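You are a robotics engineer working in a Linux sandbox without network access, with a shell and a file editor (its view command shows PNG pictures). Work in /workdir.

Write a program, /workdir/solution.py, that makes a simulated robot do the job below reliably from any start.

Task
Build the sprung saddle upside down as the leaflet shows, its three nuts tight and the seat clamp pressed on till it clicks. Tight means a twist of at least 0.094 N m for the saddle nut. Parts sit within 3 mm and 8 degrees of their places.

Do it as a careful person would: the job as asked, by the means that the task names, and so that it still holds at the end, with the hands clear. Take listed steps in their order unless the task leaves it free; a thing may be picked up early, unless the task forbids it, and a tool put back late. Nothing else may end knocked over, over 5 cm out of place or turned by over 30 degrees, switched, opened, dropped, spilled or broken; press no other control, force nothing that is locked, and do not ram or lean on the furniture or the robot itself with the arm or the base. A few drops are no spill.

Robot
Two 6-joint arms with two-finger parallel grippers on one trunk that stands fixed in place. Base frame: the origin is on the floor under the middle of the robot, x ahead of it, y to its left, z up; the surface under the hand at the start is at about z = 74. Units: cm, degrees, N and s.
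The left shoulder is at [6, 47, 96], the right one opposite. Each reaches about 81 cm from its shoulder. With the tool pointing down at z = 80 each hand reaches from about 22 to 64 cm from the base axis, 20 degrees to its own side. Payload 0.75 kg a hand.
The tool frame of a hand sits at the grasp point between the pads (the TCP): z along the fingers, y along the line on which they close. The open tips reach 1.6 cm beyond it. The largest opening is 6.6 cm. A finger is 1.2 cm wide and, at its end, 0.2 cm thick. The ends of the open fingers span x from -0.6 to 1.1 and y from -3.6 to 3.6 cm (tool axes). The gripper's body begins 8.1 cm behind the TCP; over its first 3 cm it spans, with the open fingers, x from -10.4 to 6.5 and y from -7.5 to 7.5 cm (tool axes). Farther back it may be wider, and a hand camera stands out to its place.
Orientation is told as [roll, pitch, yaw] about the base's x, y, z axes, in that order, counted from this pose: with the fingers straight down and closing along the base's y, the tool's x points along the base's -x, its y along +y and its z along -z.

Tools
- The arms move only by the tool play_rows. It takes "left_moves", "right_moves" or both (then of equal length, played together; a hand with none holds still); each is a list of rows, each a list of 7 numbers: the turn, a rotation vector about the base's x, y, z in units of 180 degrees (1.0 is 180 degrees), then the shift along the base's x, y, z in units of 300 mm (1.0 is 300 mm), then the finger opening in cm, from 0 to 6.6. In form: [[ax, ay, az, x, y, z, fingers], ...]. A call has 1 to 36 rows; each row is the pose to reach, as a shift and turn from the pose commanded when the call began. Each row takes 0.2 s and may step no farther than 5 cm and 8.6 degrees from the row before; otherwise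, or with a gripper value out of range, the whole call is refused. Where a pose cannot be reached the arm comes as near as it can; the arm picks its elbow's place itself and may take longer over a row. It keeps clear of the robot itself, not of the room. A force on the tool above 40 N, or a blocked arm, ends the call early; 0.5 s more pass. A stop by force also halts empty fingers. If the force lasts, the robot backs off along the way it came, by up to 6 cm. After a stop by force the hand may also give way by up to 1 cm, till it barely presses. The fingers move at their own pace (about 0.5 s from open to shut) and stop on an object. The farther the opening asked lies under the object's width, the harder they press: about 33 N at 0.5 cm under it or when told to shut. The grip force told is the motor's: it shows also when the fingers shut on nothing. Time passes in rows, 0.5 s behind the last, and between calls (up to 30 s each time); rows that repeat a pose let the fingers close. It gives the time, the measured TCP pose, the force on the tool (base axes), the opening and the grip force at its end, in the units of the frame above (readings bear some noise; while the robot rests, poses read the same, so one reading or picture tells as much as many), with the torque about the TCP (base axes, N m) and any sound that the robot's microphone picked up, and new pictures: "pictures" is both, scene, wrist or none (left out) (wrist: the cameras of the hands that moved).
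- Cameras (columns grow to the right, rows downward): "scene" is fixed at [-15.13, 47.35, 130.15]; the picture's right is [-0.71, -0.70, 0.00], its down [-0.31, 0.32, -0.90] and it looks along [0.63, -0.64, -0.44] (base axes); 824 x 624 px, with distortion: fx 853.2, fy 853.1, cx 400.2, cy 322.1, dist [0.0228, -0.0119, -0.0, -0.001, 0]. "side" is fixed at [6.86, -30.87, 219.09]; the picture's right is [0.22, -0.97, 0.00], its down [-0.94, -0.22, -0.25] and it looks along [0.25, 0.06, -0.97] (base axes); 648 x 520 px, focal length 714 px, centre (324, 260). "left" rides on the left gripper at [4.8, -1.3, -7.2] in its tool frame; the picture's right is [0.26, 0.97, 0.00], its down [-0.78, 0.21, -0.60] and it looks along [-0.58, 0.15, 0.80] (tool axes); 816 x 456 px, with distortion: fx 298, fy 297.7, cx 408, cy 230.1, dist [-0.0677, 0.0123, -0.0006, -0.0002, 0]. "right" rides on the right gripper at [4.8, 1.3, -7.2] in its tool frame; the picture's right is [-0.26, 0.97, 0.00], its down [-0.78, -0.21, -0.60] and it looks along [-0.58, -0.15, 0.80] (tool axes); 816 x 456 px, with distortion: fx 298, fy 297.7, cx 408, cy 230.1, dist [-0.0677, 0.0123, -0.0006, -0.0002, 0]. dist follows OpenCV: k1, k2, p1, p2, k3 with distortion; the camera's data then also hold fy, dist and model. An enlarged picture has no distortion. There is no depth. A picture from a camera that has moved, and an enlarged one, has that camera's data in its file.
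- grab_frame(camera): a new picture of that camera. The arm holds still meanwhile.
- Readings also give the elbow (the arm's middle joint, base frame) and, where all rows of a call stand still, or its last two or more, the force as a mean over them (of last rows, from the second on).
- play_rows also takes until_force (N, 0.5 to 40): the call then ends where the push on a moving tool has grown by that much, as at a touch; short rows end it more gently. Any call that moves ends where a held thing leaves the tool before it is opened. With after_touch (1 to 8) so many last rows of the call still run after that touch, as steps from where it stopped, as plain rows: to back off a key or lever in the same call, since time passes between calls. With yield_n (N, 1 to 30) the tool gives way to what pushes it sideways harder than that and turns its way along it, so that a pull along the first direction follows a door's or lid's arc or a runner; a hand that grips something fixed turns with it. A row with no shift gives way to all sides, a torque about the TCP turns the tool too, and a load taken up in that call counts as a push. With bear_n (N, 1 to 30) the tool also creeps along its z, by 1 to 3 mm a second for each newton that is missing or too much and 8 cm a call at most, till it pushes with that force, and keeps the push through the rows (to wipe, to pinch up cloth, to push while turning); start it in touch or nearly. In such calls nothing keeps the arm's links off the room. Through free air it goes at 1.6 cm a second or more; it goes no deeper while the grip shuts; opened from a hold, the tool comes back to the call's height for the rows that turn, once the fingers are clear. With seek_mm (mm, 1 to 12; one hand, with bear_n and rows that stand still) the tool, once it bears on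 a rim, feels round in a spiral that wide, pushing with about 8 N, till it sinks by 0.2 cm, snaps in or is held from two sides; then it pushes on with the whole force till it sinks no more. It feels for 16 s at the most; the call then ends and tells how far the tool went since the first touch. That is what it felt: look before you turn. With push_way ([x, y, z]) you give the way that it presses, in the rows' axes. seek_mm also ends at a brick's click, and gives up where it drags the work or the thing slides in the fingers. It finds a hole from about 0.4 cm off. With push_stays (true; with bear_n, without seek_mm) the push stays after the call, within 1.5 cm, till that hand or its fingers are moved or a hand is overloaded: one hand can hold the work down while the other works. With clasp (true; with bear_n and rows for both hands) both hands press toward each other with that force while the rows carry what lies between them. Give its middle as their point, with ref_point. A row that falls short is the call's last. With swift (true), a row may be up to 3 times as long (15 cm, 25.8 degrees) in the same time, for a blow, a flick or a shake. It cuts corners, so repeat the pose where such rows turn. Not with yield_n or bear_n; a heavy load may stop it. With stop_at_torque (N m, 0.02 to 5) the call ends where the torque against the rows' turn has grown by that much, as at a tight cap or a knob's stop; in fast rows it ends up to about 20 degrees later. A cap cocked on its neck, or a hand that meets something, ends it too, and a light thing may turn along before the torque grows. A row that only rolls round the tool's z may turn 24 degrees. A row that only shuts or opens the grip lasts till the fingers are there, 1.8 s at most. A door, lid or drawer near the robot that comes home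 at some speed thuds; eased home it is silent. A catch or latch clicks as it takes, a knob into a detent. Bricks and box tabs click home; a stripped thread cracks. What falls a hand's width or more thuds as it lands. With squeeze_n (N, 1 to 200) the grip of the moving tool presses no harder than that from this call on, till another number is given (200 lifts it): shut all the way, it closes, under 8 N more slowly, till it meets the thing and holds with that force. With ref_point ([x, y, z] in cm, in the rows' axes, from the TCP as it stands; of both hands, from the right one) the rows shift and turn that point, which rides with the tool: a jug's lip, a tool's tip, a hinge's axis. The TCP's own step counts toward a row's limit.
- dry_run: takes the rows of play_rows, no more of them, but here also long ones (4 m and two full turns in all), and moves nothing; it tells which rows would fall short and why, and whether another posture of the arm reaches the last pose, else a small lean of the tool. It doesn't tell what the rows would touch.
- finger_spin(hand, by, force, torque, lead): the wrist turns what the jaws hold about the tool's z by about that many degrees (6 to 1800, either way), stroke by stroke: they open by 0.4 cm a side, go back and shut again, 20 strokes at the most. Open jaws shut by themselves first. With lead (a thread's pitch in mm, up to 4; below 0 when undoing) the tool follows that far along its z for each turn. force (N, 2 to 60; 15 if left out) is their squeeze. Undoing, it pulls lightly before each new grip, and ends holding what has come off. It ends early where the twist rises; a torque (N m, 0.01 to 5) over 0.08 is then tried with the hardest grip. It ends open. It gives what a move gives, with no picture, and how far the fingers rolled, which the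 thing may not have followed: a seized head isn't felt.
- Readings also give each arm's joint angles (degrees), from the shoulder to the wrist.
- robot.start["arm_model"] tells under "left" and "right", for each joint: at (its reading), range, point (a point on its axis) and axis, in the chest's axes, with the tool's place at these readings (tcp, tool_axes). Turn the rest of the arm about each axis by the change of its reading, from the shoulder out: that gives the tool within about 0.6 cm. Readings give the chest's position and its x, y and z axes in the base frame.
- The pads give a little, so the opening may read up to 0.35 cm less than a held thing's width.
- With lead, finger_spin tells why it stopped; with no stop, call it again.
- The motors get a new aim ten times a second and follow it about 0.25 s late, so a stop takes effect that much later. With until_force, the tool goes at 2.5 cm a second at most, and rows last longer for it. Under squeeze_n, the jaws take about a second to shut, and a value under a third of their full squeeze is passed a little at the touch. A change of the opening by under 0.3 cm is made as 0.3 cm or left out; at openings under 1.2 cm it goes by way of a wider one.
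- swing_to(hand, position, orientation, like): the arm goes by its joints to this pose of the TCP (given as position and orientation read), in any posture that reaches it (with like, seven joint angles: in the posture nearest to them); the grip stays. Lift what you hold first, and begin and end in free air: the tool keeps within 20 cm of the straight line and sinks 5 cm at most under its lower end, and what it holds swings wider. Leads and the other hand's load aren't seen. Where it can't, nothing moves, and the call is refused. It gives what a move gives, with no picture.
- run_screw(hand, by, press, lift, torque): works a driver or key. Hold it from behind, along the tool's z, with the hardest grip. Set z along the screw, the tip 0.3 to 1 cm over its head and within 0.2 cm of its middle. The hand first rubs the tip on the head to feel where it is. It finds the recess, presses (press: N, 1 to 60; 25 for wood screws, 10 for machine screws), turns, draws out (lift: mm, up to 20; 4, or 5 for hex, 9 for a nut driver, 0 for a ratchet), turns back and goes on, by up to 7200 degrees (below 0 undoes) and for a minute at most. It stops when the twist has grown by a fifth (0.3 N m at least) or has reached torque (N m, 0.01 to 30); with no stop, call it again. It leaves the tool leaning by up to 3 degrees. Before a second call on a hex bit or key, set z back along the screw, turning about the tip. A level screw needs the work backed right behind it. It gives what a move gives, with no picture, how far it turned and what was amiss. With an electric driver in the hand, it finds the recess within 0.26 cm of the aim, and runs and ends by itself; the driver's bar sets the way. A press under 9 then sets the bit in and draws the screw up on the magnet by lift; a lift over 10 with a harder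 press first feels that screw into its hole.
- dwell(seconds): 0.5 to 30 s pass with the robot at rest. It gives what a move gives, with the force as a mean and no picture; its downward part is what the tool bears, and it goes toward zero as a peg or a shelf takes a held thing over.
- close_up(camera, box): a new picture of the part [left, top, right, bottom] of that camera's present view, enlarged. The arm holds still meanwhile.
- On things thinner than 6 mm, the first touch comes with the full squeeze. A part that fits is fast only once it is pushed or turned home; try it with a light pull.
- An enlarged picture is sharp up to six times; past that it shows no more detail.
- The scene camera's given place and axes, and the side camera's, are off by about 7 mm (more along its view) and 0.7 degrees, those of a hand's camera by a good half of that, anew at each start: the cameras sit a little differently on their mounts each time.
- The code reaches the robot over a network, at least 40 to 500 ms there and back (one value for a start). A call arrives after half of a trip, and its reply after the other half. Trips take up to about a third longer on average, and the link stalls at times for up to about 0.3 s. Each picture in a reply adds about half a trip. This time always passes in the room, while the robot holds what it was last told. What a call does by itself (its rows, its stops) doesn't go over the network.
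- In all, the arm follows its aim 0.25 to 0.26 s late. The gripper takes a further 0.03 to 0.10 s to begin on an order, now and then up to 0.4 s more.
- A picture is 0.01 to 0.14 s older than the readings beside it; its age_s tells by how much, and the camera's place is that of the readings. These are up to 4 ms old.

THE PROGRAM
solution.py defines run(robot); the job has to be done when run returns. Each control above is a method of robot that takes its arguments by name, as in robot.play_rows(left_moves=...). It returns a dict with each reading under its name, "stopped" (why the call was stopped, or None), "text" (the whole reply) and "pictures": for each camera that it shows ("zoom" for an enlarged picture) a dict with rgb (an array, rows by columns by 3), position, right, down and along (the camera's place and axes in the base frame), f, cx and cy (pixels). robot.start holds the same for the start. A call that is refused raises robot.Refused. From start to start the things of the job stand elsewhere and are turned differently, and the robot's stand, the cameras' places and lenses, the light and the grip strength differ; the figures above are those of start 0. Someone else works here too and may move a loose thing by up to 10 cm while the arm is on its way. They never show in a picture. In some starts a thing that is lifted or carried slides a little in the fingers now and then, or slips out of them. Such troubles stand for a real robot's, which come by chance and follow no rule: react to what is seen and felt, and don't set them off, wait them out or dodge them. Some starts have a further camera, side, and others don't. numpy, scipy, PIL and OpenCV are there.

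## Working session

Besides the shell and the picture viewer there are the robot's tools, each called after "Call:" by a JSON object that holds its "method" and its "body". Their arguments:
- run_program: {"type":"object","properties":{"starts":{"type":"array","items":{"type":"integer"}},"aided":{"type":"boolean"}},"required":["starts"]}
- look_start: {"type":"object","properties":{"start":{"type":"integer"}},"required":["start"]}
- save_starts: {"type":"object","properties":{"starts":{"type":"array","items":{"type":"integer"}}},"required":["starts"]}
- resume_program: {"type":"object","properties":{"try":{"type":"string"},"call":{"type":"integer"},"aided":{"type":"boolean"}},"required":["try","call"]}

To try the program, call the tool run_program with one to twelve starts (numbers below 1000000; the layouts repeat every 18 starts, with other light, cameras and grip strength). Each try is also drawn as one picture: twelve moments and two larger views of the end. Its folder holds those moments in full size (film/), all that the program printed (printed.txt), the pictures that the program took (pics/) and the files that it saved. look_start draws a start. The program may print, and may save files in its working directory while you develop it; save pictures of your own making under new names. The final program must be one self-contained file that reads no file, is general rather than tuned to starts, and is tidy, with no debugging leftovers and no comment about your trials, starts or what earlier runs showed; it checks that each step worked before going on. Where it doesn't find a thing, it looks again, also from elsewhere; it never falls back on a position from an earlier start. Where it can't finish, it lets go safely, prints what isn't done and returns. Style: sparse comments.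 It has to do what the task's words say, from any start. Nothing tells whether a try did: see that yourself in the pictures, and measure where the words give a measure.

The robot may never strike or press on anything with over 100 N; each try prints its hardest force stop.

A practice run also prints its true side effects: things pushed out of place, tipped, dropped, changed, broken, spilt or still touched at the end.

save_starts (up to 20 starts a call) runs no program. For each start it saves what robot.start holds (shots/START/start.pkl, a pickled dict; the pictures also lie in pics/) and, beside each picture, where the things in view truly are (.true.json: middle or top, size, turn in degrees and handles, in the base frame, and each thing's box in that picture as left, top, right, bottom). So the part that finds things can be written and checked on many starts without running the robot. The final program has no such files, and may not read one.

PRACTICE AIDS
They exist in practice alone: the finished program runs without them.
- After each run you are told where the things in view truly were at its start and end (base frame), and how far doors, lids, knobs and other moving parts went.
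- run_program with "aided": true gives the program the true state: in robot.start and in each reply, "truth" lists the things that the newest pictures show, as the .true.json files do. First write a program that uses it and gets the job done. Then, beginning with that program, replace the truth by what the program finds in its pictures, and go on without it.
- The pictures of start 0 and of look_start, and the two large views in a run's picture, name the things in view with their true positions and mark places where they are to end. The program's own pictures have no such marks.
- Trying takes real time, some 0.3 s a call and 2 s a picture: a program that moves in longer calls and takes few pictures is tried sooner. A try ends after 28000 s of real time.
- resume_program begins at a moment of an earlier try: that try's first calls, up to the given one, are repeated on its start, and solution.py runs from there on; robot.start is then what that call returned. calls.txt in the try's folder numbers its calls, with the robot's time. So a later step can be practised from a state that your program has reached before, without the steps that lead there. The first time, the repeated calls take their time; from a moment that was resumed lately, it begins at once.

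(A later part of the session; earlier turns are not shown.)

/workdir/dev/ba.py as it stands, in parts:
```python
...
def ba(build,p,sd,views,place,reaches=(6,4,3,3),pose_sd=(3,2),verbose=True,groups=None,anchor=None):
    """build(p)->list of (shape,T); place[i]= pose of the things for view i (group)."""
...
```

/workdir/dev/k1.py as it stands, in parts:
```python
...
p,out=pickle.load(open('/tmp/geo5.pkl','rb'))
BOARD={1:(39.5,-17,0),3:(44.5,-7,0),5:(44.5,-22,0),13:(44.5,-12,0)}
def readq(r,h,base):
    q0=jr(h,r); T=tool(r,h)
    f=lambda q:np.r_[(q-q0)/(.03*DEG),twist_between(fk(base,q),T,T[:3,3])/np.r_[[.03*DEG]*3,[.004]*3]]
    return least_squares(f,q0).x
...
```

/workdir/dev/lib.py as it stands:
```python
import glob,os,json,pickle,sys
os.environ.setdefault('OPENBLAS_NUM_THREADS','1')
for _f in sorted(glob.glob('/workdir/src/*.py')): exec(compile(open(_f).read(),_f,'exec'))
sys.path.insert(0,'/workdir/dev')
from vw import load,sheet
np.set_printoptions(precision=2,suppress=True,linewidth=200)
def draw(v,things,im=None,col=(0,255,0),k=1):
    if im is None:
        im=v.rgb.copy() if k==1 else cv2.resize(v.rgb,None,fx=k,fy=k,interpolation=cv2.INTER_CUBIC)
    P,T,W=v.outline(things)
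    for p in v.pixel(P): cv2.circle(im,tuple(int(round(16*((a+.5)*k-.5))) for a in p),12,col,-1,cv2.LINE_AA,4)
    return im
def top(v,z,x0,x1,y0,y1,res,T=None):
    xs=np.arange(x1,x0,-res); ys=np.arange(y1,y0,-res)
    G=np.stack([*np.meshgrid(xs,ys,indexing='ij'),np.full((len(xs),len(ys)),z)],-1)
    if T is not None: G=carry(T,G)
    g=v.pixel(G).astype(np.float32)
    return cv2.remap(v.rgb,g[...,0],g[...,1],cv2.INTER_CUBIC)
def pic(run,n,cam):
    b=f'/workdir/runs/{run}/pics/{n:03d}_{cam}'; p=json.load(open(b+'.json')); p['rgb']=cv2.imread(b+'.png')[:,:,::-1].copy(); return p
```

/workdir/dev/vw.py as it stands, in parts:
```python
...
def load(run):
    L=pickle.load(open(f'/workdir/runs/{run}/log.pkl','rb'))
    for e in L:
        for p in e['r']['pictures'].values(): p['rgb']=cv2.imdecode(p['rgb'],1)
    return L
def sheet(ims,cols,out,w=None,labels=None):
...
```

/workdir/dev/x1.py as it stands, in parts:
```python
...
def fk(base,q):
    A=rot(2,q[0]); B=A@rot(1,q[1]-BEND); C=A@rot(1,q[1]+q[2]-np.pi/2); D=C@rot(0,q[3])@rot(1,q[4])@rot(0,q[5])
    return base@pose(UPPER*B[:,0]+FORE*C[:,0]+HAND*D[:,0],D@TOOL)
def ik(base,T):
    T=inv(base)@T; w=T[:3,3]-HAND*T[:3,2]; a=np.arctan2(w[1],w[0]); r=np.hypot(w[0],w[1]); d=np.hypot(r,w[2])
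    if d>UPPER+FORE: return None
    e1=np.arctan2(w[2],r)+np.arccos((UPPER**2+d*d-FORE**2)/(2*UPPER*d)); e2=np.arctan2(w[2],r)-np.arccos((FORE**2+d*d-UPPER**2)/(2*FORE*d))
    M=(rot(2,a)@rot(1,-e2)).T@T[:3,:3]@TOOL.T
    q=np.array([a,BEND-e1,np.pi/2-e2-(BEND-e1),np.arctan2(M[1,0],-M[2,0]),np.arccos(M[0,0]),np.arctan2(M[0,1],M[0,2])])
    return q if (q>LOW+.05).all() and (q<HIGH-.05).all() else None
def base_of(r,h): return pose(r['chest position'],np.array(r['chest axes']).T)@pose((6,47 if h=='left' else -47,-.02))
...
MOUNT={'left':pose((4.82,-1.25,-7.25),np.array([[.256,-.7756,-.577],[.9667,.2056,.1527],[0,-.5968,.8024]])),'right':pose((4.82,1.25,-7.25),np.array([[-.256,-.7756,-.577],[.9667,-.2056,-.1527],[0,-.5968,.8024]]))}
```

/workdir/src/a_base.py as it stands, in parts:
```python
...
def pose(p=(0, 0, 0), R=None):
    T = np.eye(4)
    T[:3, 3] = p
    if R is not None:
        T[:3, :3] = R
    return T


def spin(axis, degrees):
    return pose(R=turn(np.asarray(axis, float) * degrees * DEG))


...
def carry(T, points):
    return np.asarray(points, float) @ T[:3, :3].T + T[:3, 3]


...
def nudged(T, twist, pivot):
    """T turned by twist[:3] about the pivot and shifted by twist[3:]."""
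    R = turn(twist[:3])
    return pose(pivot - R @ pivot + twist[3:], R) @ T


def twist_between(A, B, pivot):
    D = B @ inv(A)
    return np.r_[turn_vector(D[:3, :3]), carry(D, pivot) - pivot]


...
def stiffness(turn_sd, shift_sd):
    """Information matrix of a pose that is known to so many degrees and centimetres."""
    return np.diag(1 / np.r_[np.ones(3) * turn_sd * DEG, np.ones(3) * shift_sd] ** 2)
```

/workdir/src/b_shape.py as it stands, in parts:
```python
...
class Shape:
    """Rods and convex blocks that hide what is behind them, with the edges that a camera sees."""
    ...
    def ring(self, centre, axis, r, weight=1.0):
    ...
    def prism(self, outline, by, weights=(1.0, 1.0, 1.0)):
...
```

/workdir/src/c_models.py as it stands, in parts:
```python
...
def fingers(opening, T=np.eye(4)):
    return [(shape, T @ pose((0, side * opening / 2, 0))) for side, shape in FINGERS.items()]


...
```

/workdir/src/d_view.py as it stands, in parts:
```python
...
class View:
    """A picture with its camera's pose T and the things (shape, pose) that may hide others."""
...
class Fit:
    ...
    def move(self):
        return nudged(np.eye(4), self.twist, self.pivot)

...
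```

```bash
cd /workdir/dev; python - <<'E'
from k1 import *
for n in(1,3):
    L=pickle.load(open(f'/workdir/runs/006_start{n}/log.pkl','rb'))
    for h in('right','left')[:2 if n==1 else 1]:
        base=base_of(L[0]['r'],h); prev=None; k=0
        for e in L:
            if e.get('hand')==h and e['tag'] in('move','part','swing'):
                q=readq(e['r'],h,base); k+=1
                if prev is not None and k<(26 if h=='left' else 12): print(n,h[0],e['r']['t'],len(e['qs']),'lag',(q-e['aim'][h])/DEG,'dq',((q-prev)/DEG).round(1),'el',round(q[2]/DEG),e['r'][h+'_ft_force'])
                prev=q
print(L[5]['r']['text'])
E
```

```text
1 r 6.7 6 lag [-0.06  1.89 -0.19  0.18  0.38 -0.05] dq [-12.9  -7.6  35.6   0.1 -26.4 -12.7] el 118 [5.1, 2.5, 0.0]
1 r 8.7 5 lag [-0.06  1.71  0.07  0.18  0.08 -0.05] dq [-0.  -0.2  0.3 -0.  -0.3 -0. ] el 118 [4.8, 2.7, -0.4]
1 r 10.7 5 lag [-0.09  1.67  0.1   0.19  0.08 -0.02] dq [-0. -0.  0.  0.  0.  0.] el 118 [4.6, 2.6, -0.5]
1 r 12.5 5 lag [-0.09  1.57  0.2   0.19 -0.13 -0.02] dq [-0.  -0.1  0.1 -0.  -0.2  0. ] el 118 [4.9, 3.8, -0.6]
1 r 14.4 5 lag [-0.16  1.54  0.2   0.18 -0.11 -0.15] dq [-0.1 -0.  -0.  -0.   0.  -0.1] el 118 [2.5, 2.0, -1.7]
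1 r 16.4 5 lag [-0.1   1.5   0.21 -0.09 -0.07  0.09] dq [ 0.1 -0.   0.  -0.3  0.   0.2] el 118 [3.0, 1.4, -1.0]
1 r 18.4 5 lag [-0.08  1.45  0.24 -0.08 -0.07  0.09] dq [ 0. -0.  0.  0.  0.  0.] el 118 [2.7, 1.3, -0.8]
1 r 20.2 3 lag [ 0.02  1.53  0.24 -0.12  0.    0.27] dq [  0.1 -14.2  -0.   -0.    0.1   0.2] el 118 [4.2, 1.8, -1.3]
1 r 24.2 17 lag [-0.14  0.45  0.17  0.33  0.15 -0.32] dq [ 34.6  51.8 -72.6 -25.3  35.3 141.5] el 45 [-3.1, -5.0, -1.9]
1 r 25.2 2 lag [-0.13  0.45  0.17  0.28  0.14 -0.26] dq [ 0.   0.   0.  -0.1 -0.   0.1] el 45 [-2.9, -5.8, -1.9]
1 l 4.9 13 lag [-0.25  1.5   0.01  0.06  0.05 -0.35] dq [ 48.1 -45.6  55.2   0.1  -9.   47.9] el 118 [4.4, -1.7, 2.3]
1 l 133.7 14 lag [ 0.16  0.15  0.88 -0.09  0.33  0.08] dq [-43.5  54.6 -51.2  -0.2  -3.6 -43.5] el 67 [-4.4, 7.0, -1.1]
1 l 135.7 5 lag [ 0.09  0.18  0.8  -0.07 -0.18 -0.01] dq [-0.1  0.  -0.1  0.  -0.5 -0.1] el 67 [-1.0, 2.2, 0.8]
1 l 137.5 5 lag [ 0.08  0.24  0.79 -0.06 -0.4  -0.01] dq [-0.   0.1 -0.   0.  -0.2 -0. ] el 67 [1.2, -1.9, 2.7]
1 l 139.5 5 lag [ 0.03  0.24  0.77  0.1  -0.21 -0.05] dq [-0.1 -0.  -0.   0.2  0.2 -0. ] el 67 [-3.6, 7.1, -0.7]
1 l 141.4 5 lag [ 0.03  0.32  0.71 -0.17 -0.18 -0.08] dq [ 0.   0.1 -0.1 -0.3  0.  -0. ] el 67 [-0.9, 1.7, 0.2]
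1 l 143.4 5 lag [ 0.03  0.35  0.69 -0.17 -0.2  -0.08] dq [ 0.  0. -0.  0. -0.  0.] el 67 [0.3, 1.1, 1.0]
1 l 145.2 5 lag [ 0.03  0.34  0.74 -0.17 -0.24 -0.08] dq [ 0. -0.  0. -0. -0.  0.] el 67 [-0.6, 0.7, 0.1]
1 l 147.1 5 lag [-0.09  2.32  0.59 -0.   -0.05 -0.14] dq [ -0.1 -12.3  -0.1   0.2   0.2  -0.1] el 67 [1.3, -3.4, -1.0]
1 l 149.9 11 lag [ 0.25  0.41  0.55 -0.37  0.5   0.47] dq [-12.7  12.3 -20.8  13.4 -23.2 -86.5] el 46 [-2.3, 7.8, -2.8]
1 l 150.9 2 lag [ 0.21  0.44  0.52 -0.32  0.29  0.45] dq [-0.   0.  -0.   0.  -0.2 -0. ] el 46 [-1.3, 3.5, -0.6]
1 l 152.9 7 lag [ 0.21  0.21  1.08 -0.21 -0.55  0.08] dq [-0.  14.1  0.6  0.1 -0.8 -0.4] el 47 [-2.5, 7.5, -0.4]
1 l 154.5 4 lag [-0.09  3.06  0.44 -0.04  0.32  0.14] dq [  6.4  -2.8  -1.9 -15.3   1.4  11.5] el 45 [-0.4, -1.2, -3.6]
1 l 156.1 5 lag [-0.2   0.12  1.11  0.38 -0.35 -0.32] dq [  6.6   5.7  -0.6 -15.   -0.2  11. ] el 44 [-5.2, 6.6, -0.7]
1 l 157.7 4 lag [-0.24 -0.1   1.61  0.37 -0.61 -0.15] dq [  5.9   1.2 -11.4 -13.8   9.3  19.1] el 33 [-7.5, 9.5, -3.1]
1 l 159.3 5 lag [-0.14 -0.44  2.52  0.15 -0.85  0.53] dq [  6.1  15.4 -11.  -14.    9.4  19.6] el 22 [-7.5, 7.4, -0.3]
1 l 161.3 6 lag [ 0.25  2.55  1.31 -0.29 -0.49  0.28] dq [-11.4 -11.9   8.7  24.5  -5.1  12.3] el 30 [8.1, -12.6, 2.2]
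1 l 163.3 7 lag [ 0.27  2.87  0.46 -0.33 -0.12  0.1 ] dq [-11.8  -0.3   9.1  24.9  -5.   12.4] el 40 [5.3, -13.7, 0.9]
1 l 164.9 4 lag [-0.13  2.13  2.52  0.24 -1.39 -0.07] dq [  5.1  -4.9  -5.  -10.1   5.8  17.2] el 35 [1.3, -2.0, -2.3]
1 l 166.3 4 lag [-0.17  0.01  1.55  0.24 -0.64 -0.08] dq [  5.5   8.1  -8.1 -10.7   7.8  17.4] el 26 [-4.3, 6.1, -0.6]
1 l 168.1 5 lag [ 0.23  2.92 -0.1   0.01  0.58  0.  ] dq [ -3.  -15.5  21.9   9.2 -16.3  21.9] el 48 [7.7, -10.7, 1.6]
1 l 170.1 7 lag [ 0.22  2.59  0.31 -0.25  0.13 -0.11] dq [ -3.4  -4.4  23.9   9.1 -18.   21.7] el 72 [3.4, -8.2, -0.9]
1 l 171.6 4 lag [-0.19 -0.37  2.12  0.17 -1.01 -0.21] dq [  6.6  -0.3 -17.4 -11.5  15.2  23.8] el 55 [-6.9, 8.7, -2.0]
1 l 173.2 5 lag [-0.11  0.53  0.25  0.29  0.21 -0.33] dq [  7.1  17.9 -21.1 -11.8  17.5  23.8] el 34 [-8.5, 10.5, -2.8]
3 r 5.2 8 lag [ 0.19  2.33  0.06 -0.02  0.01  0.36] dq [-21.4 -34.2  64.3  -0.1 -28.9 -21. ] el 96 [6.0, 4.4, 0.3]
3 r 7.2 5 lag [ 0.04  1.93  0.47  0.04 -0.28  0.18] dq [-0.2 -0.4  0.4  0.1 -0.3 -0.2] el 97 [6.4, 4.9, 0.7]
3 r 9.2 5 lag [ 0.02  1.88  0.5   0.15 -0.28  0.15] dq [-0.  -0.   0.   0.1  0.  -0. ] el 97 [2.7, 2.3, -0.8]
3 r 11.2 5 lag [ 0.01  1.83  0.52 -0.02 -0.28  0.17] dq [-0.  -0.1  0.  -0.2  0.   0. ] el 97 [1.8, 1.9, -1.6]
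3 r 13.2 5 lag [-0.01  1.78  0.48  0.11 -0.22  0.1 ] dq [-0.  -0.  -0.   0.1  0.1 -0.1] el 97 [3.4, 2.9, -1.6]
3 r 15.2 5 lag [-0.    1.76  0.46 -0.08 -0.21  0.08] dq [ 0.  -0.  -0.  -0.2  0.  -0. ] el 97 [0.3, 0.8, -2.1]
3 r 17.2 5 lag [-0.03  1.71  0.49  0.07 -0.23  0.09] dq [-0.  -0.   0.   0.1 -0.   0. ] el 97 [3.2, 2.2, -0.7]
3 r 19.2 4 lag [-0.31  2.05  0.51  0.07  0.1  -0.12] dq [ -0.3 -14.    0.    0.    0.3  -0.2] el 97 [1.2, 1.6, -2.8]
3 r 23.6 19 lag [-0.05 -0.54  2.42 -0.18 -1.04 -0.64] dq [  1.1  34.9 -60.   13.5  19.5 133.9] el 37 [-6.3, -4.2, -3.1]
3 r 24.6 2 lag [-0.05 -0.5   2.35 -0.18 -1.01 -0.64] dq [-0.   0.  -0.1 -0.   0.   0. ] el 37 [-5.3, -4.1, -3.1]
t: 7.2
left_position: [28.12, 41.97, 103.67]
left_orientation: [0.4, 1.2, 0.0]
left_ft_force: [2.9, -1.3, 1.1]
left_mean force: [3.82, -1.05, 2.04]
left_wrist_torque: [0.06, 0.16, -0.01]
left_opening: 6.61
left_finger_force: 0.1
left_joint angles: [12.9, -24.1, 0.0, 118.3, -0.1, 87.1, 12.8]
left_elbow: [-0.61, 48.51, 125.8]
right_position: [38.31, -23.09, 93.41]
right_orientation: [-1.3, 1.7, -0.2]
right_ft_force: [6.4, 4.9, 0.7]
right_mean force: [5.88, 4.97, 0.24]
right_wrist_torque: [-0.1, 0.14, -0.01]
right_opening: 0.0
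right_finger_force: 22.9
right_joint angles: [36.5, 13.5, 0.0, 96.7, 0.1, 71.9, 36.6]
right_elbow: [16.29, -39.41, 123.79]
right joints allow a turn about the tool's z of: [130.0, -210.0]
chest position: [-0.01, -0.01, 95.98]
chest axes: [[1.0, 0.0, 0.0], [0.0, 1.0, 0.0], [0.0, 0.0, 1.0]]
```

```bash
cd /workdir/dev; cat > k3.py <<'E'
from k1 import *
R=pickle.load(open('/tmp/k2.pkl','rb'))
def jac(q):
    T=fk(np.eye(4),q); return np.array([twist_between(T,fk(np.eye(4),q+1e-5*e),T[:3,3])/1e-5 for e in np.eye(6)]).T
for (n,h),rows in R.items():
    Q,A,Dq,Tq=(np.array([r[i] for r in rows]) for i in range(4)); lag=(Q-A)/DEG; s=np.sign(Dq); ok=abs(Dq)>2*DEG
    Ji=np.array([np.linalg.inv(jac(a)) for a in A])
    def res(x): 
        P=x[6:].reshape(3,6); return (Ji@x[:6]/DEG+P[0]*Tq-s*(P[1]+P[2]*abs(Tq))-lag)
    sd=np.r_[[.02]*3,[1]*3,[.3]*6,[1]*6,[.1]*6]
    r=least_squares(lambda x:np.r_[res(x)[ok]/.1,x/sd],np.zeros(24),loss='soft_l1'); e=res(r.x)
    print(n,h,'d',r.x[:3]/DEG,r.x[3:6],'res',np.array([e[ok[:,j],j].std() for j in range(6)])); print(r.x[6:].reshape(3,6))
E
python k3.py
```

```text
1 left d [ 0.1   0.06 -0.02] [-0.03  0.09 -0.05] res [0.06 0.23 0.47 0.15 0.36 0.19]
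[[ 0.    0.17  0.09  0.17 -0.42  0.08]
 [ 0.21  0.72  0.12  0.23  0.3   0.18]
 [-0.    0.06  0.08  0.03  0.1   0.  ]]
1 right d [ 0.06 -0.03 -0.06] [0.08 0.02 0.05] res [0.08 0.1  0.17 0.12 0.16 0.18]
[[ 0.    0.17  0.12  0.58  0.39  0.05]
 [ 0.14  0.59  0.14  0.19  0.25  0.18]
 [ 0.    0.07  0.06  0.01 -0.05  0.  ]]
3 left d [-0.13 -0.17 -0.01] [0.03 0.01 0.12] res [0.14 0.19 0.3  0.2  0.25 0.26]
[[ 0.    0.18  0.1   0.51  0.04 -0.  ]
 [ 0.15  0.51  0.92  0.17  0.17  0.21]
 [ 0.    0.06 -0.13  0.22 -0.03  0.  ]]
3 right d [-0.06  0.06  0.09] [-0.04 -0.04 -0.06] res [0.13 0.21 0.31 0.19 0.26 0.21]
[[ 0.    0.17  0.08  0.18  0.22  0.03]
 [ 0.15  0.53  0.15  0.17  0.23  0.27]
 [ 0.    0.09  0.09  0.03  0.05 -0.  ]]
5 left d [-0.06 -0.07 -0.06] [-0.05  0.06  0.13] res [0.12 0.28 0.37 0.17 0.24 0.2 ]
[[-0.    0.2   0.01  0.18  0.19  0.07]
 [ 0.17  1.28  0.3   0.08  0.27  0.23]
 [ 0.   -0.01  0.02  0.01  0.02  0.  ]]
5 right d [ 0.01 -0.02 -0.04] [ 0.   -0.01 -0.03] res [0.1  0.13 0.19 0.2  0.14 0.28]
[[ 0.    0.17  0.09  0.42  0.04 -0.05]
 [ 0.15  0.41  0.29  0.2   0.21  0.22]
 [ 0.    0.08  0.05 -0.02  0.03  0.  ]]
13 left d [-0.19 -0.27 -0.11] [ 0.05 -0.05  0.22] res [0.09 0.36 0.6  0.17 0.25 0.22]
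[[-0.    0.17  0.14  0.34  0.15 -0.04]
 [ 0.18  1.2   0.92  0.26  0.23  0.29]
 [-0.    0.   -0.15  0.05 -0.   -0.  ]]
13 right d [ 0.12 -0.13  0.  ] [ 0.12  0.06 -0.02] res [0.12 0.41 1.29 0.2  0.7  0.31]
[[-0.    0.15  0.17  0.97  0.52 -0.11]
 [ 0.16  0.03  0.47  0.11  0.35  0.22]
 [ 0.    0.15  0.01 -0.05  0.    0.  ]]
```

```bash
cd /workdir/dev; python - <<'E'
from k1 import *
import collections
for n in(1,2,3,4):
    L=pickle.load(open(f'/workdir/runs/004_start{n}/log.pkl','rb')); print(n,len(L),collections.Counter(e['tag'] for e in L))
L=pickle.load(open(f'/workdir/runs/004_start1/log.pkl','rb')); h='right'; base=base_of(L[0]['r'],h)
for e in L[1:48]:
    if 'right_position' in e['r']:
        q=readq(e['r'],h,base); c=e['cmd'][h]; a=ik(base,pose(c[0],c[1])); print(e['tag'],e['r']['t'],'aim',a/DEG,'q',q/DEG,e['r']['right_ft_force'])
E
```

```text
1 59 Counter({'step': 45, '': 9, 'dwell': 3, 'start': 1, 'swing': 1})
2 59 Counter({'step': 45, '': 9, 'dwell': 3, 'start': 1, 'swing': 1})
3 59 Counter({'step': 45, '': 9, 'dwell': 3, 'start': 1, 'swing': 1})
4 59 Counter({'step': 45, '': 9, 'dwell': 3, 'start': 1, 'swing': 1})
 2.7 aim [39.76  4.05 81.97  0.1  94.41 39.59] q [39.75  4.03 81.96  0.1  94.43 39.64] [-1.3, -0.3, -0.6]
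swing 3.9 aim [35.91 28.58 68.08  0.   83.34 35.93] q [36.09 28.56 69.16 -0.01 83.39 35.9 ] [-5.9, -3.5, -1.5]
dwell 6.5 aim [35.91 28.58 68.08  0.   83.34 35.93] q [36.05 28.76 68.83  0.   83.31 35.94] [-5.7, -4.1, -1.6]
dwell 9.1 aim [35.91 28.58 68.08  0.   83.34 35.93] q [36.03 28.82 68.71  0.02 83.34 35.92] [-4.0, -3.8, 0.5]
dwell 11.7 aim [35.91 28.58 68.08  0.   83.34 35.93] q [36.   28.85 68.69  0.01 83.32 35.91] [-3.5, -2.5, -1.6]
step 12.5 aim [35.78 28.95 67.47  0.   83.58 35.8 ] q [35.85 29.22 68.21  0.01 83.32 35.74] [-6.9, -5.3, -1.3]
step 13.3 aim [35.64 29.31 66.87  0.   83.82 35.66] q [35.76 29.54 67.64 -0.02 83.52 35.64] [-6.4, -4.7, -1.4]
step 14.1 aim [35.51 29.68 66.25  0.   84.07 35.53] q [35.64 29.87 67.11  0.01 83.73 35.53] [-6.7, -4.9, -2.2]
step 14.9 aim [35.44 29.87 65.94  0.   84.19 35.46] q [35.58 30.18 66.6   0.02 83.95 35.45] [-6.7, -4.0, -2.4]
step 15.7 aim [35.37 30.05 65.63  0.   84.32 35.4 ] q [35.47 30.26 66.43 -0.03 84.01 35.3 ] [-5.2, -5.5, -1.2]
step 16.5 aim [35.31 30.24 65.32  0.   84.44 35.33] q [35.43 30.46 66.03 -0.03 84.21 35.23] [-6.1, -5.2, -1.5]
step 17.3 aim [35.24 30.43 65.    0.   84.57 35.26] q [35.39 30.56 65.81  0.01 84.34 35.21] [-6.4, -3.7, -2.3]
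step 18.1 aim [35.31 30.24 65.32  0.   84.44 35.33] q [35.4  30.56 65.8   0.01 84.34 35.21] [-4.2, -2.5, -0.1]
step 18.9 aim [35.37 30.05 65.63  0.   84.32 35.4 ] q [35.4  30.6  65.77  0.01 84.34 35.21] [0.9, 0.3, 1.8]
step 19.7 aim [35.44 29.87 65.94  0.   84.19 35.46] q [35.4  30.6  65.91 -0.   84.36 35.21] [2.8, 0.3, 1.6]
step 20.5 aim [35.51 29.68 66.25  0.   84.07 35.53] q [35.37 30.61 66.21  0.01 84.32 35.2 ] [3.1, 1.7, 2.4]
step 21.3 aim [35.64 29.31 66.87  0.   83.82 35.66] q [35.47 30.6  66.85  0.01 84.06 35.29] [3.2, 2.9, 2.5]
step 22.1 aim [35.78 28.95 67.47  0.   83.58 35.8 ] q [35.59 30.61 67.41  0.03 83.83 35.4 ] [5.0, 3.0, 1.3]
step 22.9 aim [35.84 28.76 67.78  0.   83.46 35.87] q [35.65 30.63 67.6   0.01 83.73 35.43] [5.0, 3.2, 1.4]
step 23.7 aim [35.91 28.58 68.08  0.   83.34 35.93] q [35.68 30.57 67.9  -0.   83.61 35.49] [6.3, 3.2, 0.4]
step 24.5 aim [36.1  28.85 67.64  0.   83.51 36.12] q [35.91 30.56 67.91  0.03 83.62 35.75] [2.0, 1.1, -0.5]
step 25.3 aim [36.28 29.11 67.2   0.   83.69 36.31] q [36.1  30.59 67.89 -0.   83.57 35.95] [-2.0, -2.1, -1.4]
step 26.1 aim [36.47 29.38 66.75  0.   83.87 36.49] q [36.26 30.55 67.55  0.01 83.65 36.03] [-4.8, -2.5, -1.9]
step 26.9 aim [36.56 29.51 66.53  0.   83.96 36.59] q [36.36 30.57 67.4   0.01 83.62 36.19] [-3.6, -3.5, -1.8]
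step 27.7 aim [36.66 29.65 66.3   0.   84.05 36.68] q [36.52 30.54 67.19  0.01 83.69 36.32] [-4.0, -4.0, -2.2]
step 28.5 aim [36.75 29.79 66.08  0.   84.14 36.77] q [36.63 30.56 67.02 -0.01 83.72 36.43] [-5.2, -4.4, -1.9]
step 29.3 aim [36.84 29.92 65.85  0.   84.23 36.86] q [36.7  30.55 66.72  0.02 83.94 36.51] [-5.5, -3.3, -3.0]
step 30.1 aim [36.75 29.79 66.08  0.   84.14 36.77] q [36.71 30.55 66.7   0.02 83.94 36.51] [-2.7, -2.7, -1.6]
step 30.9 aim [36.66 29.65 66.3   0.   84.05 36.68] q [36.71 30.54 66.7  -0.01 83.92 36.51] [-2.0, -2.0, -1.0]
step 31.7 aim [36.56 29.51 66.53  0.   83.96 36.59] q [36.66 30.56 66.67 -0.01 83.95 36.44] [-1.1, 0.0, -0.1]
step 32.5 aim [36.47 29.38 66.75  0.   83.87 36.49] q [36.63 30.56 66.71  0.01 83.94 36.42] [2.4, 2.6, 0.6]
step 33.3 aim [36.28 29.11 67.2   0.   83.69 36.31] q [36.4  30.54 67.14  0.03 83.94 36.25] [4.2, 2.8, 1.0]
step 34.1 aim [36.1  28.85 67.64  0.   83.51 36.12] q [36.26 30.56 67.62 -0.   83.71 36.13] [5.8, 3.5, 0.9]
step 34.9 aim [36.   28.72 67.86  0.   83.43 36.03] q [36.08 30.57 67.63  0.03 83.74 35.94] [5.3, 4.4, 2.1]
step 35.7 aim [35.91 28.58 68.08  0.   83.34 35.93] q [36.05 30.55 68.    0.01 83.59 35.93] [5.2, 4.9, 1.7]
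step 36.5 aim [35.91 28.53 67.77  0.   83.69 35.93] q [36.02 30.53 68.    0.07 83.6  35.91] [2.4, 1.0, -1.0]
step 37.3 aim [35.91 28.49 67.47  0.   84.04 35.93] q [36.01 30.52 68.    0.06 83.73 35.9 ] [-0.6, -0.6, -2.9]
step 38.1 aim [35.91 28.44 67.16  0.   84.4  35.93] q [35.98 30.51 67.82  0.07 84.14 35.83] [-1.9, -0.7, -3.2]
step 38.9 aim [35.91 28.42 67.01  0.   84.58 35.93] q [35.94 30.5  67.6   0.06 84.38 35.82] [-0.2, -0.2, -3.7]
step 39.7 aim [35.91 28.4  66.85  0.   84.75 35.93] q [35.95 30.47 67.39  0.06 84.6  35.82] [-2.0, -1.5, -3.9]
step 40.5 aim [35.91 28.38 66.69  0.   84.93 35.93] q [35.94 30.46 67.32  0.06 84.65 35.82] [-1.1, -0.4, -3.1]
step 41.3 aim [35.91 28.36 66.53  0.   85.11 35.93] q [35.93 30.4  67.35  0.06 84.75 35.81] [0.3, 0.5, -1.8]
step 42.1 aim [35.91 28.38 66.69  0.   84.93 35.93] q [35.93 30.41 67.3   0.06 84.8  35.81] [2.6, 2.1, -1.2]
step 42.9 aim [35.91 28.4  66.85  0.   84.75 35.93] q [35.93 30.37 67.32  0.06 84.8  35.81] [4.3, 3.4, -0.4]
step 43.7 aim [35.91 28.42 67.01  0.   84.58 35.93] q [35.93 30.36 67.33  0.03 84.72 35.81] [5.7, 3.5, 1.0]
step 44.5 aim [35.91 28.44 67.16  0.   84.4  35.93] q [35.93 30.35 67.33  0.04 84.61 35.81] [4.8, 4.9, 1.1]
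step 45.3 aim [35.91 28.49 67.47  0.   84.04 35.93] q [35.94 30.34 67.6   0.05 84.2  35.82] [5.9, 4.4, 1.3]
```

```bash
cd /workdir/dev; cat > p1.py <<'E'
from k1 import *
N=lambda x:nudged(np.eye(4),x,np.zeros(3))
PV=[]
for n in BOARD:
    L=load(f'006_start{n}')
    for h in('left','right'):
        O=[o for o in out if o['n']==n and o['h']==h]; base=base_of(O[0]['last'],h); mount=O[0]['mount']
        Q=[readq(o['last'],h,base) for o in O]; TT=[pose(BOARD[n])@inv(o['place'])@o['cam']@inv(o['mount']) for o in O]
        model=lambda x,q:fk(base@N(x[12:18]),q+x[:6])@N(x[6:12]); sd=np.array([.01]*3+[.05]*3+[.005]*3+[.1]*3+[.005]*3+[.5]*3)
        x=least_squares(lambda x:np.r_[np.concatenate([twist_between(model(x,q),T,T[:3,3])/np.r_[[.06*DEG]*3,[.03]*3] for q,T in zip(Q,TT)]),x/sd],np.zeros(18)).x
        for e in L:
            if e.get('hand')==h and e['r']['pictures'] and e['tag'] not in('open',):
                T=model(x,readq(e['last'],h,base))@mount
                for c,pic in e['r']['pictures'].items():
                    pic=dict(pic); 
                    if c==h: full=View(pic).T
                    Tz=T@inv(full)@View(pic).T
                    pic.update(position=Tz[:3,3],right=Tz[:3,0],down=Tz[:3,1],along=Tz[:3,2]); PV.append(dict(n=n,h=h,tag=e['tag'],pic=pic,tool=T@inv(mount)))
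pickle.dump(PV,open('/tmp/pv.pkl','wb'))
S=[p['pic']['rgb'] for p in PV if p['tag']=='framez']; print(len(S)); sheet([(255*(s/255.)**.7).astype(np.uint8) for s in [S[i] for i in(0,2,7,9,22,24)]],2,'/tmp/a.png')
S=[p['pic']['rgb'][:,180:636] for p in PV if p['tag']=='clampz']; print(len(S)); sheet([S[i] for i in(0,1,2,3,6,7,8,9,12,13,14,15)],4,'/tmp/b.png')
E
python p1.py
```

```text
28
24
```

View /tmp/a.png

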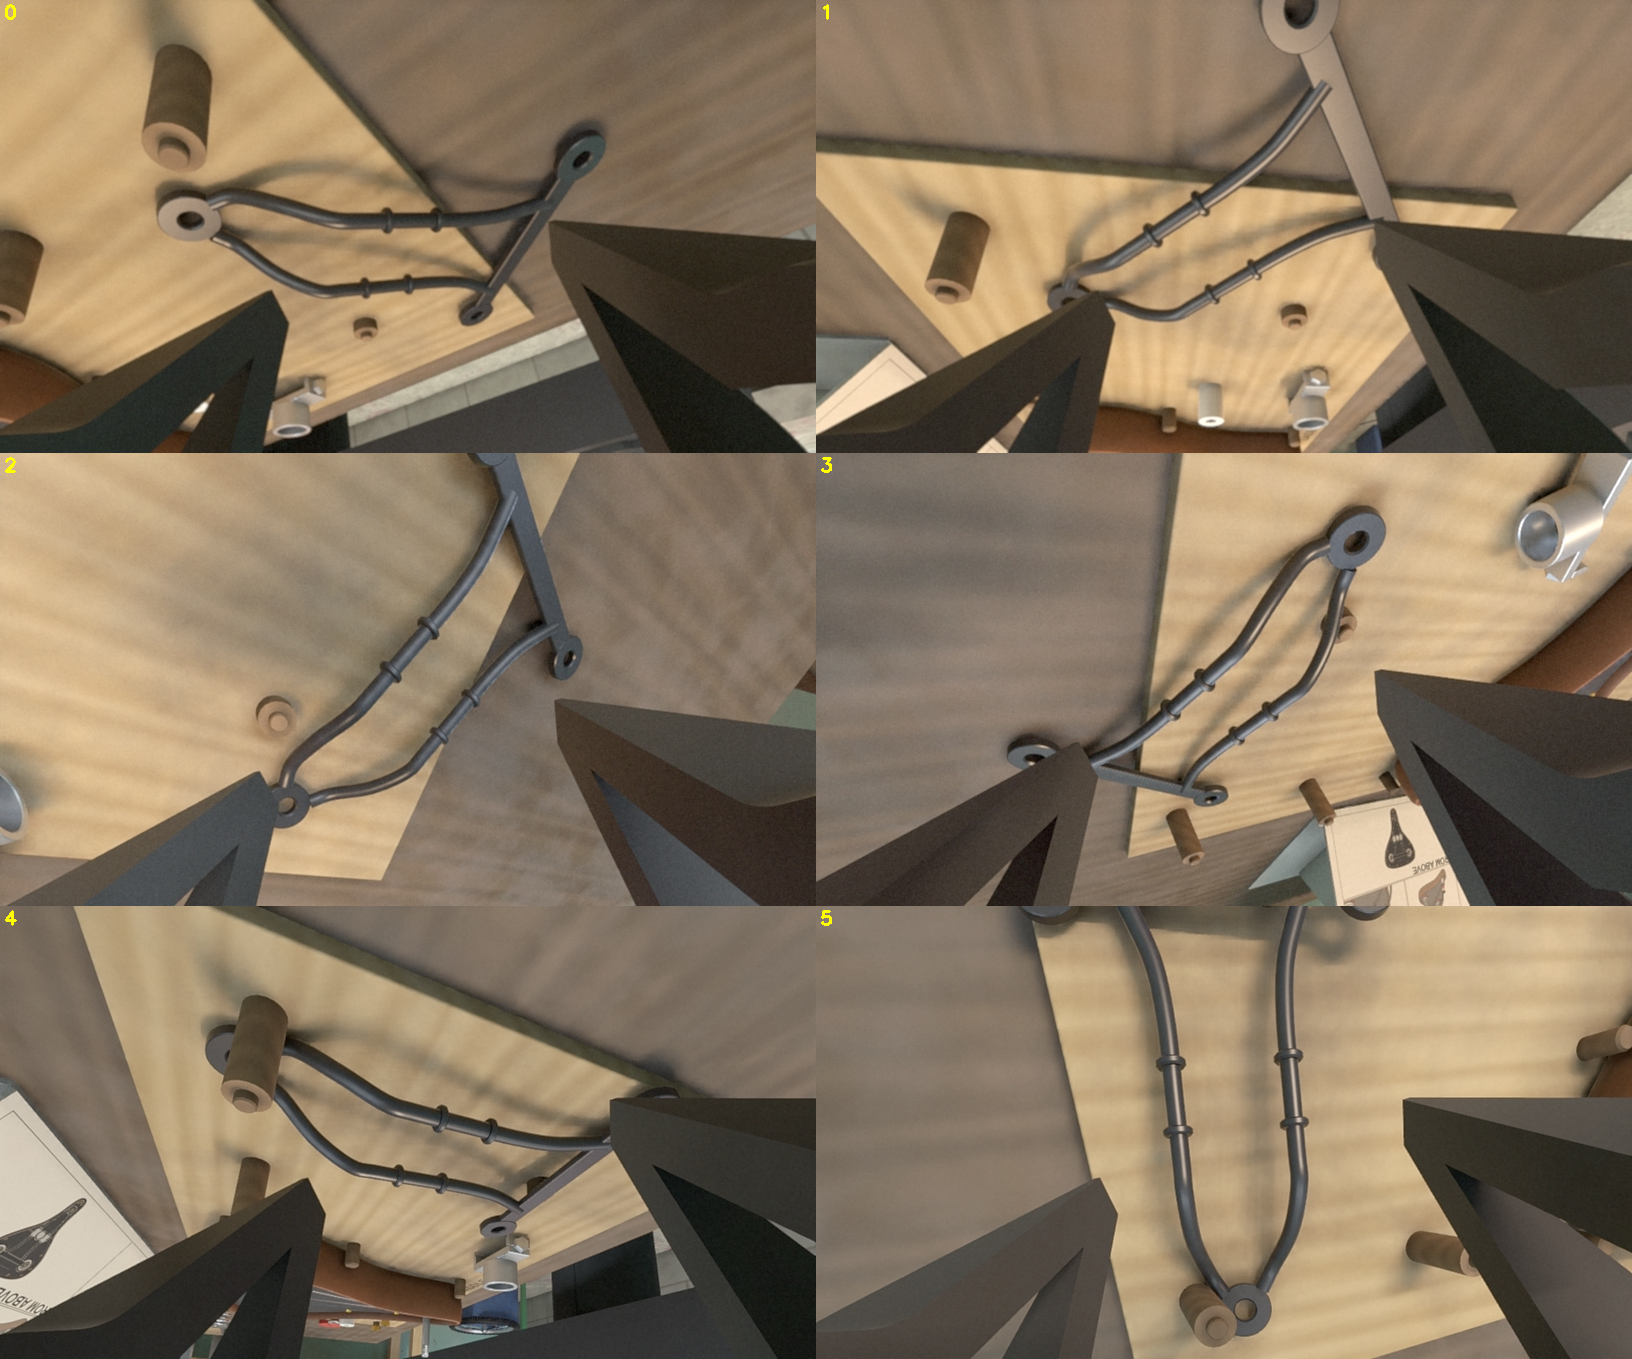

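View /tmp/b.png

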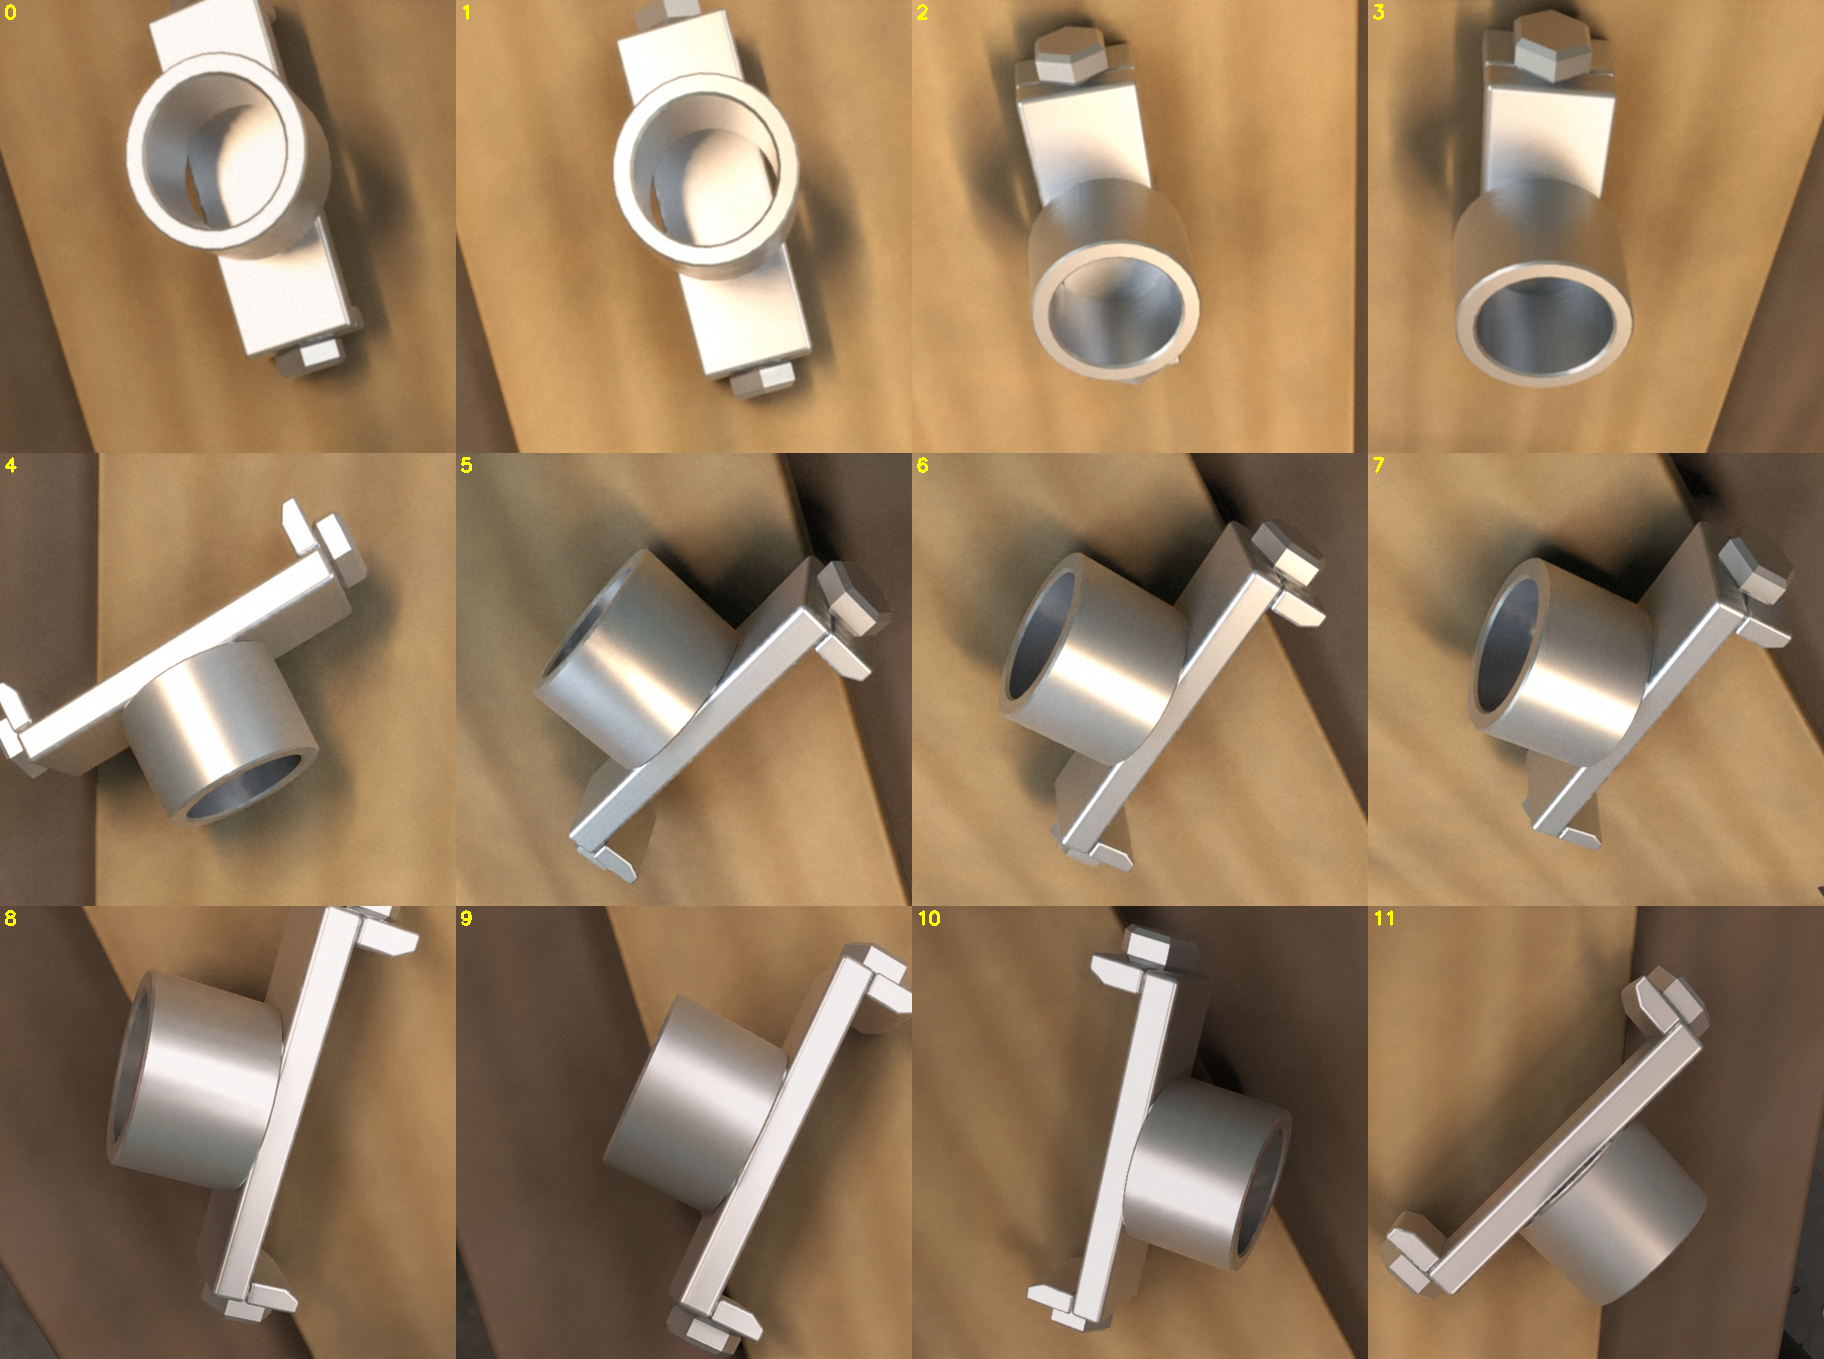

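```bash
cd /workdir/dev; cat > p2.py <<'E'
from ba import *
from x1 import MOUNT
from scipy.interpolate import CubicSpline
PV=pickle.load(open('/tmp/pv.pkl','rb'))
def vs(tag,n):
    out=[]
    for p in PV:
        if p['tag']==tag and p['n']==n:
            v=View(p['pic']); v.screens=fingers(6.6,p['tool']); out.append(v)
    return out
XS=np.array([0,-1.3,-2.6,-4,-5.5,-9.5,-10.7,-11.8,-13,-14.1,-15.1])
FD=dict(er=1.2,eh=.5,et=.5,nz=-2.8,bw=.55,bz0=0,bz1=.5,rr=.33,c1=-6.2,c2=-8.7,cr=.5,cw=.12)
FN=list(FD); F0=np.r_[list(FD.values()),[3.3,2.8,2.4,2.2,2.2,2.2,2.2,2,1.6,1.1,.6],[.25,.4,.5,.5,.5,.5,.4,-.2,-1.1,-1.9,-2.5]]
def frame(p):
    d=dict(zip(FN,p)); y,z=p[len(FN):].reshape(2,-1); s=Shape(.2)
    for c in((0,5.8,0),(0,-5.8,0),(-16,0,d['nz'])): s.rod(c,c+Z*d['et'],d['er'],d['eh'])
    s.box((-d['bw'],-4.8,d['bz0']),(d['bw'],4.8,d['bz1']),(1,1,0))
    for g in(1,-1):
        P=np.c_[XS,g*y,z]
        for a,b in zip(P,P[1:]): s.rod(a,b,d['rr'],rims=(0,0))
        for c in('c1','c2'): m=np.array([d[c],g*(y[4]+y[5])/2,(z[4]+z[5])/2]); s.rod(m-X*d['cw'],m+X*d['cw'],d['cr'],rims=(.5,.5))
    return [(s,np.eye(4))]
CD=dict(l=3,w=1,z0=1,z1=1.5,tr=1.45,ti=1.15,top=3.5,j0=2.65,j1=3,jw=1,jz=0,jc=.25,jt=.15,h0=3.1,h1=3.5,hz=.9,hr=.6)
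CN=list(CD); C0=np.array(list(CD.values()),float)
def clamp(p):
    d=dict(zip(CN,p)); s=Shape(.15); s.box((-d['l'],-d['w'],d['z0']),(d['l'],d['w'],d['z1'])).rod(Z*d['z1'],Z*d['top'],d['tr']).ring(Z*d['top'],Z,d['ti'])
    for g in(1,-1):
        s.prism([[g*x,-d['jw'],z] for x,z in((d['j1'],d['z0']),(d['j1'],d['jz']),(d['j1']-d['jt'],d['jz']),(d['j0'],d['jz']+d['jc']),(d['j0'],d['z0']))],Y*2*d['jw'],(1,1,.5))
        s.prism([[g*d['h0'],d['hr']*np.sin(a),d['hz']+d['hr']*np.cos(a)] for a in np.arange(6)*np.pi/3+HEX],X*g*(d['h1']-d['h0']),(.5,.5,.5))
    return [(s,np.eye(4))]
HEX=0
def multi(V,th,Ts,c,reaches):
    best=None
    for T in Ts:
        f=Fit(V,[(s,T) for s,_ in th],c,stiffness(10,1),reaches)
        if best is None or f.score>best[0]: best=(f.score,f.move@T)
    return best
if __name__=='__main__':
    V=[];G=[];pl=[]
    for n,c,yaw,tilt in((1,(39.5,-46.4,75.3),128,12),(3,(41.2,-35.9,75.4),-118,13),(5,(45,-56.3,74.9),-11,7),(13,(46.9,-38.7,75.8),85,10)):
        c=np.array(c); Ts=[pose(c)@spin(Z,yaw+90)@spin(Y,tilt*np.cos(a))@spin(X,tilt*np.sin(a))@pose((8,0,.9)) for a in(0,.4,-.4)]
        sc,T=multi(vs('frame',n),frame(F0),Ts,c,(10,6,4)); print(n,sc,carry(T,[-8,0,-.9]))
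        for v in vs('framez',n): V.append(v); G.append(len(pl)); pl.append(T)
    anchor=list(pl)
    p,sd=ba(frame,F0,np.full(len(F0),.3),V,pl,reaches=(14,12,10,8,6,4,3,3),groups=G,pose_sd=(1,.3))
    print({n:round(float(b),2) for n,b in zip(FN,p)},p[len(FN):].reshape(2,-1))
    ims=[draw(V[i],[(s,pl[i]) for s,T in frame(p)]) for i in(0,9,22,24)]
    V=[];G=[];pl=[]
    for n,c,yaw,tilt in((1,(29.5,-29.5,76.6),-90,0),(3,(32.1,-20.6,76.3),29,90),(5,(30.6,-37.6,76.4),-134,73),(13,(34.5,-24.5,76.6),-90,0)):
        c=np.array(c); Ts=[pose(c)@spin(Z,yaw)@spin(X,tilt*a)@pose((0,0,-1.75)) for a in(1,-1)]
        sc,T=multi(vs('clamp',n),clamp(C0),Ts,c,(6,4,3)); print(n,sc,carry(T,[0,0,1.75]),T[:3,2])
        for v in vs('clampz',n): V.append(v); G.append(len(pl)); pl.append(T)
    for HEX in(0,np.pi/6):
        pl2=list(pl); p,sd=ba(clamp,C0,np.full(len(C0),.1)*np.where(np.isin(CN,['top','tr']),.01,1),V,pl2,reaches=(14,12,10,8,6,4,3,3),groups=G,pose_sd=(1,.3))
        print({n:round(float(b),2) for n,b in zip(CN,p)})
        ims+=[np.hstack([draw(V[j],[(s,pl2[j]) for s,T in clamp(p)])[:,204:612] for j in i]) for i in((2,7),(12,15))]
    sheet(ims,2,'/tmp/a.png')
E
python p2.py
```

```text
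1 0.4902217151623471 [ 39.43 -46.47  75.26]
3 0.5040029951237294 [ 41.24 -35.93  75.41]
5 0.5244749026729916 [ 44.96 -56.27  74.88]
13 0.5103759363523026 [ 46.85 -38.73  75.72]
reach 14 score 0.662
reach 12 score 0.728
reach 10 score 0.729
reach 8 score 0.737
reach 6 score 0.741
reach 4 score 0.741
reach 3 score 0.741
reach 3 score 0.741
views [0.71 0.68 0.68 0.65 0.73 0.72 0.72 0.72 0.73 0.74 0.72 0.74 0.72 0.67 0.75 0.76 0.72 0.74 0.68 0.72 0.76 0.77 0.73 0.76 0.76 0.73 0.75 0.78]
{'er': 1.16, 'eh': 0.49, 'et': 0.5, 'nz': -2.64, 'bw': 0.58, 'bz0': 0.41, 'bz1': 0.41, 'rr': 0.32, 'c1': -6.17, 'c2': -8.61, 'cr': 0.52, 'cw': 0.09} [[ 3.44  2.88  2.42  2.23  2.18  2.2   2.21  2.15  1.93  1.45  0.91]
 [ 0.26  0.31  0.31  0.33  0.34  0.38  0.4  -0.11 -0.99 -2.   -2.31]]
1 0.5746677335779944 [ 29.49 -29.47  76.6 ] [ 0. -0.  1.]
3 0.5151396573779864 [ 32.05 -20.6   76.32] [ 0.48 -0.88 -0.02]
5 0.5151532325051649 [ 30.59 -37.6   76.3 ] [-0.69  0.66  0.3 ]
13 0.5732825280537206 [ 34.51 -24.51  76.6 ] [0.   0.01 1.  ]
reach 14 score 0.539
reach 12 score 0.564
reach 10 score 0.569
reach 8 score 0.575
reach 6 score 0.578
reach 4 score 0.58
reach 3 score 0.577
reach 3 score 0.578
views [0.51 0.59 0.5  0.51 0.54 0.54 0.54 0.53 0.57 0.53 0.58 0.63 0.58 0.57 0.51 0.57 0.58 0.56 0.53 0.58 0.55 0.56 0.59 0.67]
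{'l': 2.96, 'w': 0.98, 'z0': 0.98, 'z1': 1.51, 'tr': 1.45, 'ti': 1.11, 'top': 3.5, 'j0': 2.63, 'j1': 2.98, 'jw': 0.98, 'jz': 0.06, 'jc': 0.27, 'jt': 0.21, 'h0': 3.11, 'h1': 3.43, 'hz': 0.78, 'hr': 0.66}
reach 14 score 0.522
reach 12 score 0.547
reach 10 score 0.554
reach 8 score 0.558
reach 6 score 0.561
reach 4 score 0.563
reach 3 score 0.563
reach 3 score 0.562
views [0.51 0.59 0.43 0.49 0.5  0.49 0.52 0.48 0.52 0.48 0.56 0.57 0.56 0.53 0.47 0.53 0.53 0.57 0.51 0.56 0.53 0.57 0.6  0.66]
{'l': 2.96, 'w': 0.98, 'z0': 0.98, 'z1': 1.51, 'tr': 1.45, 'ti': 1.11, 'top': 3.5, 'j0': 2.63, 'j1': 2.99, 'jw': 0.98, 'jz': 0.06, 'jc': 0.27, 'jt': 0.21, 'h0': 3.12, 'h1': 3.44, 'hz': 0.78, 'hr': 0.63}
```

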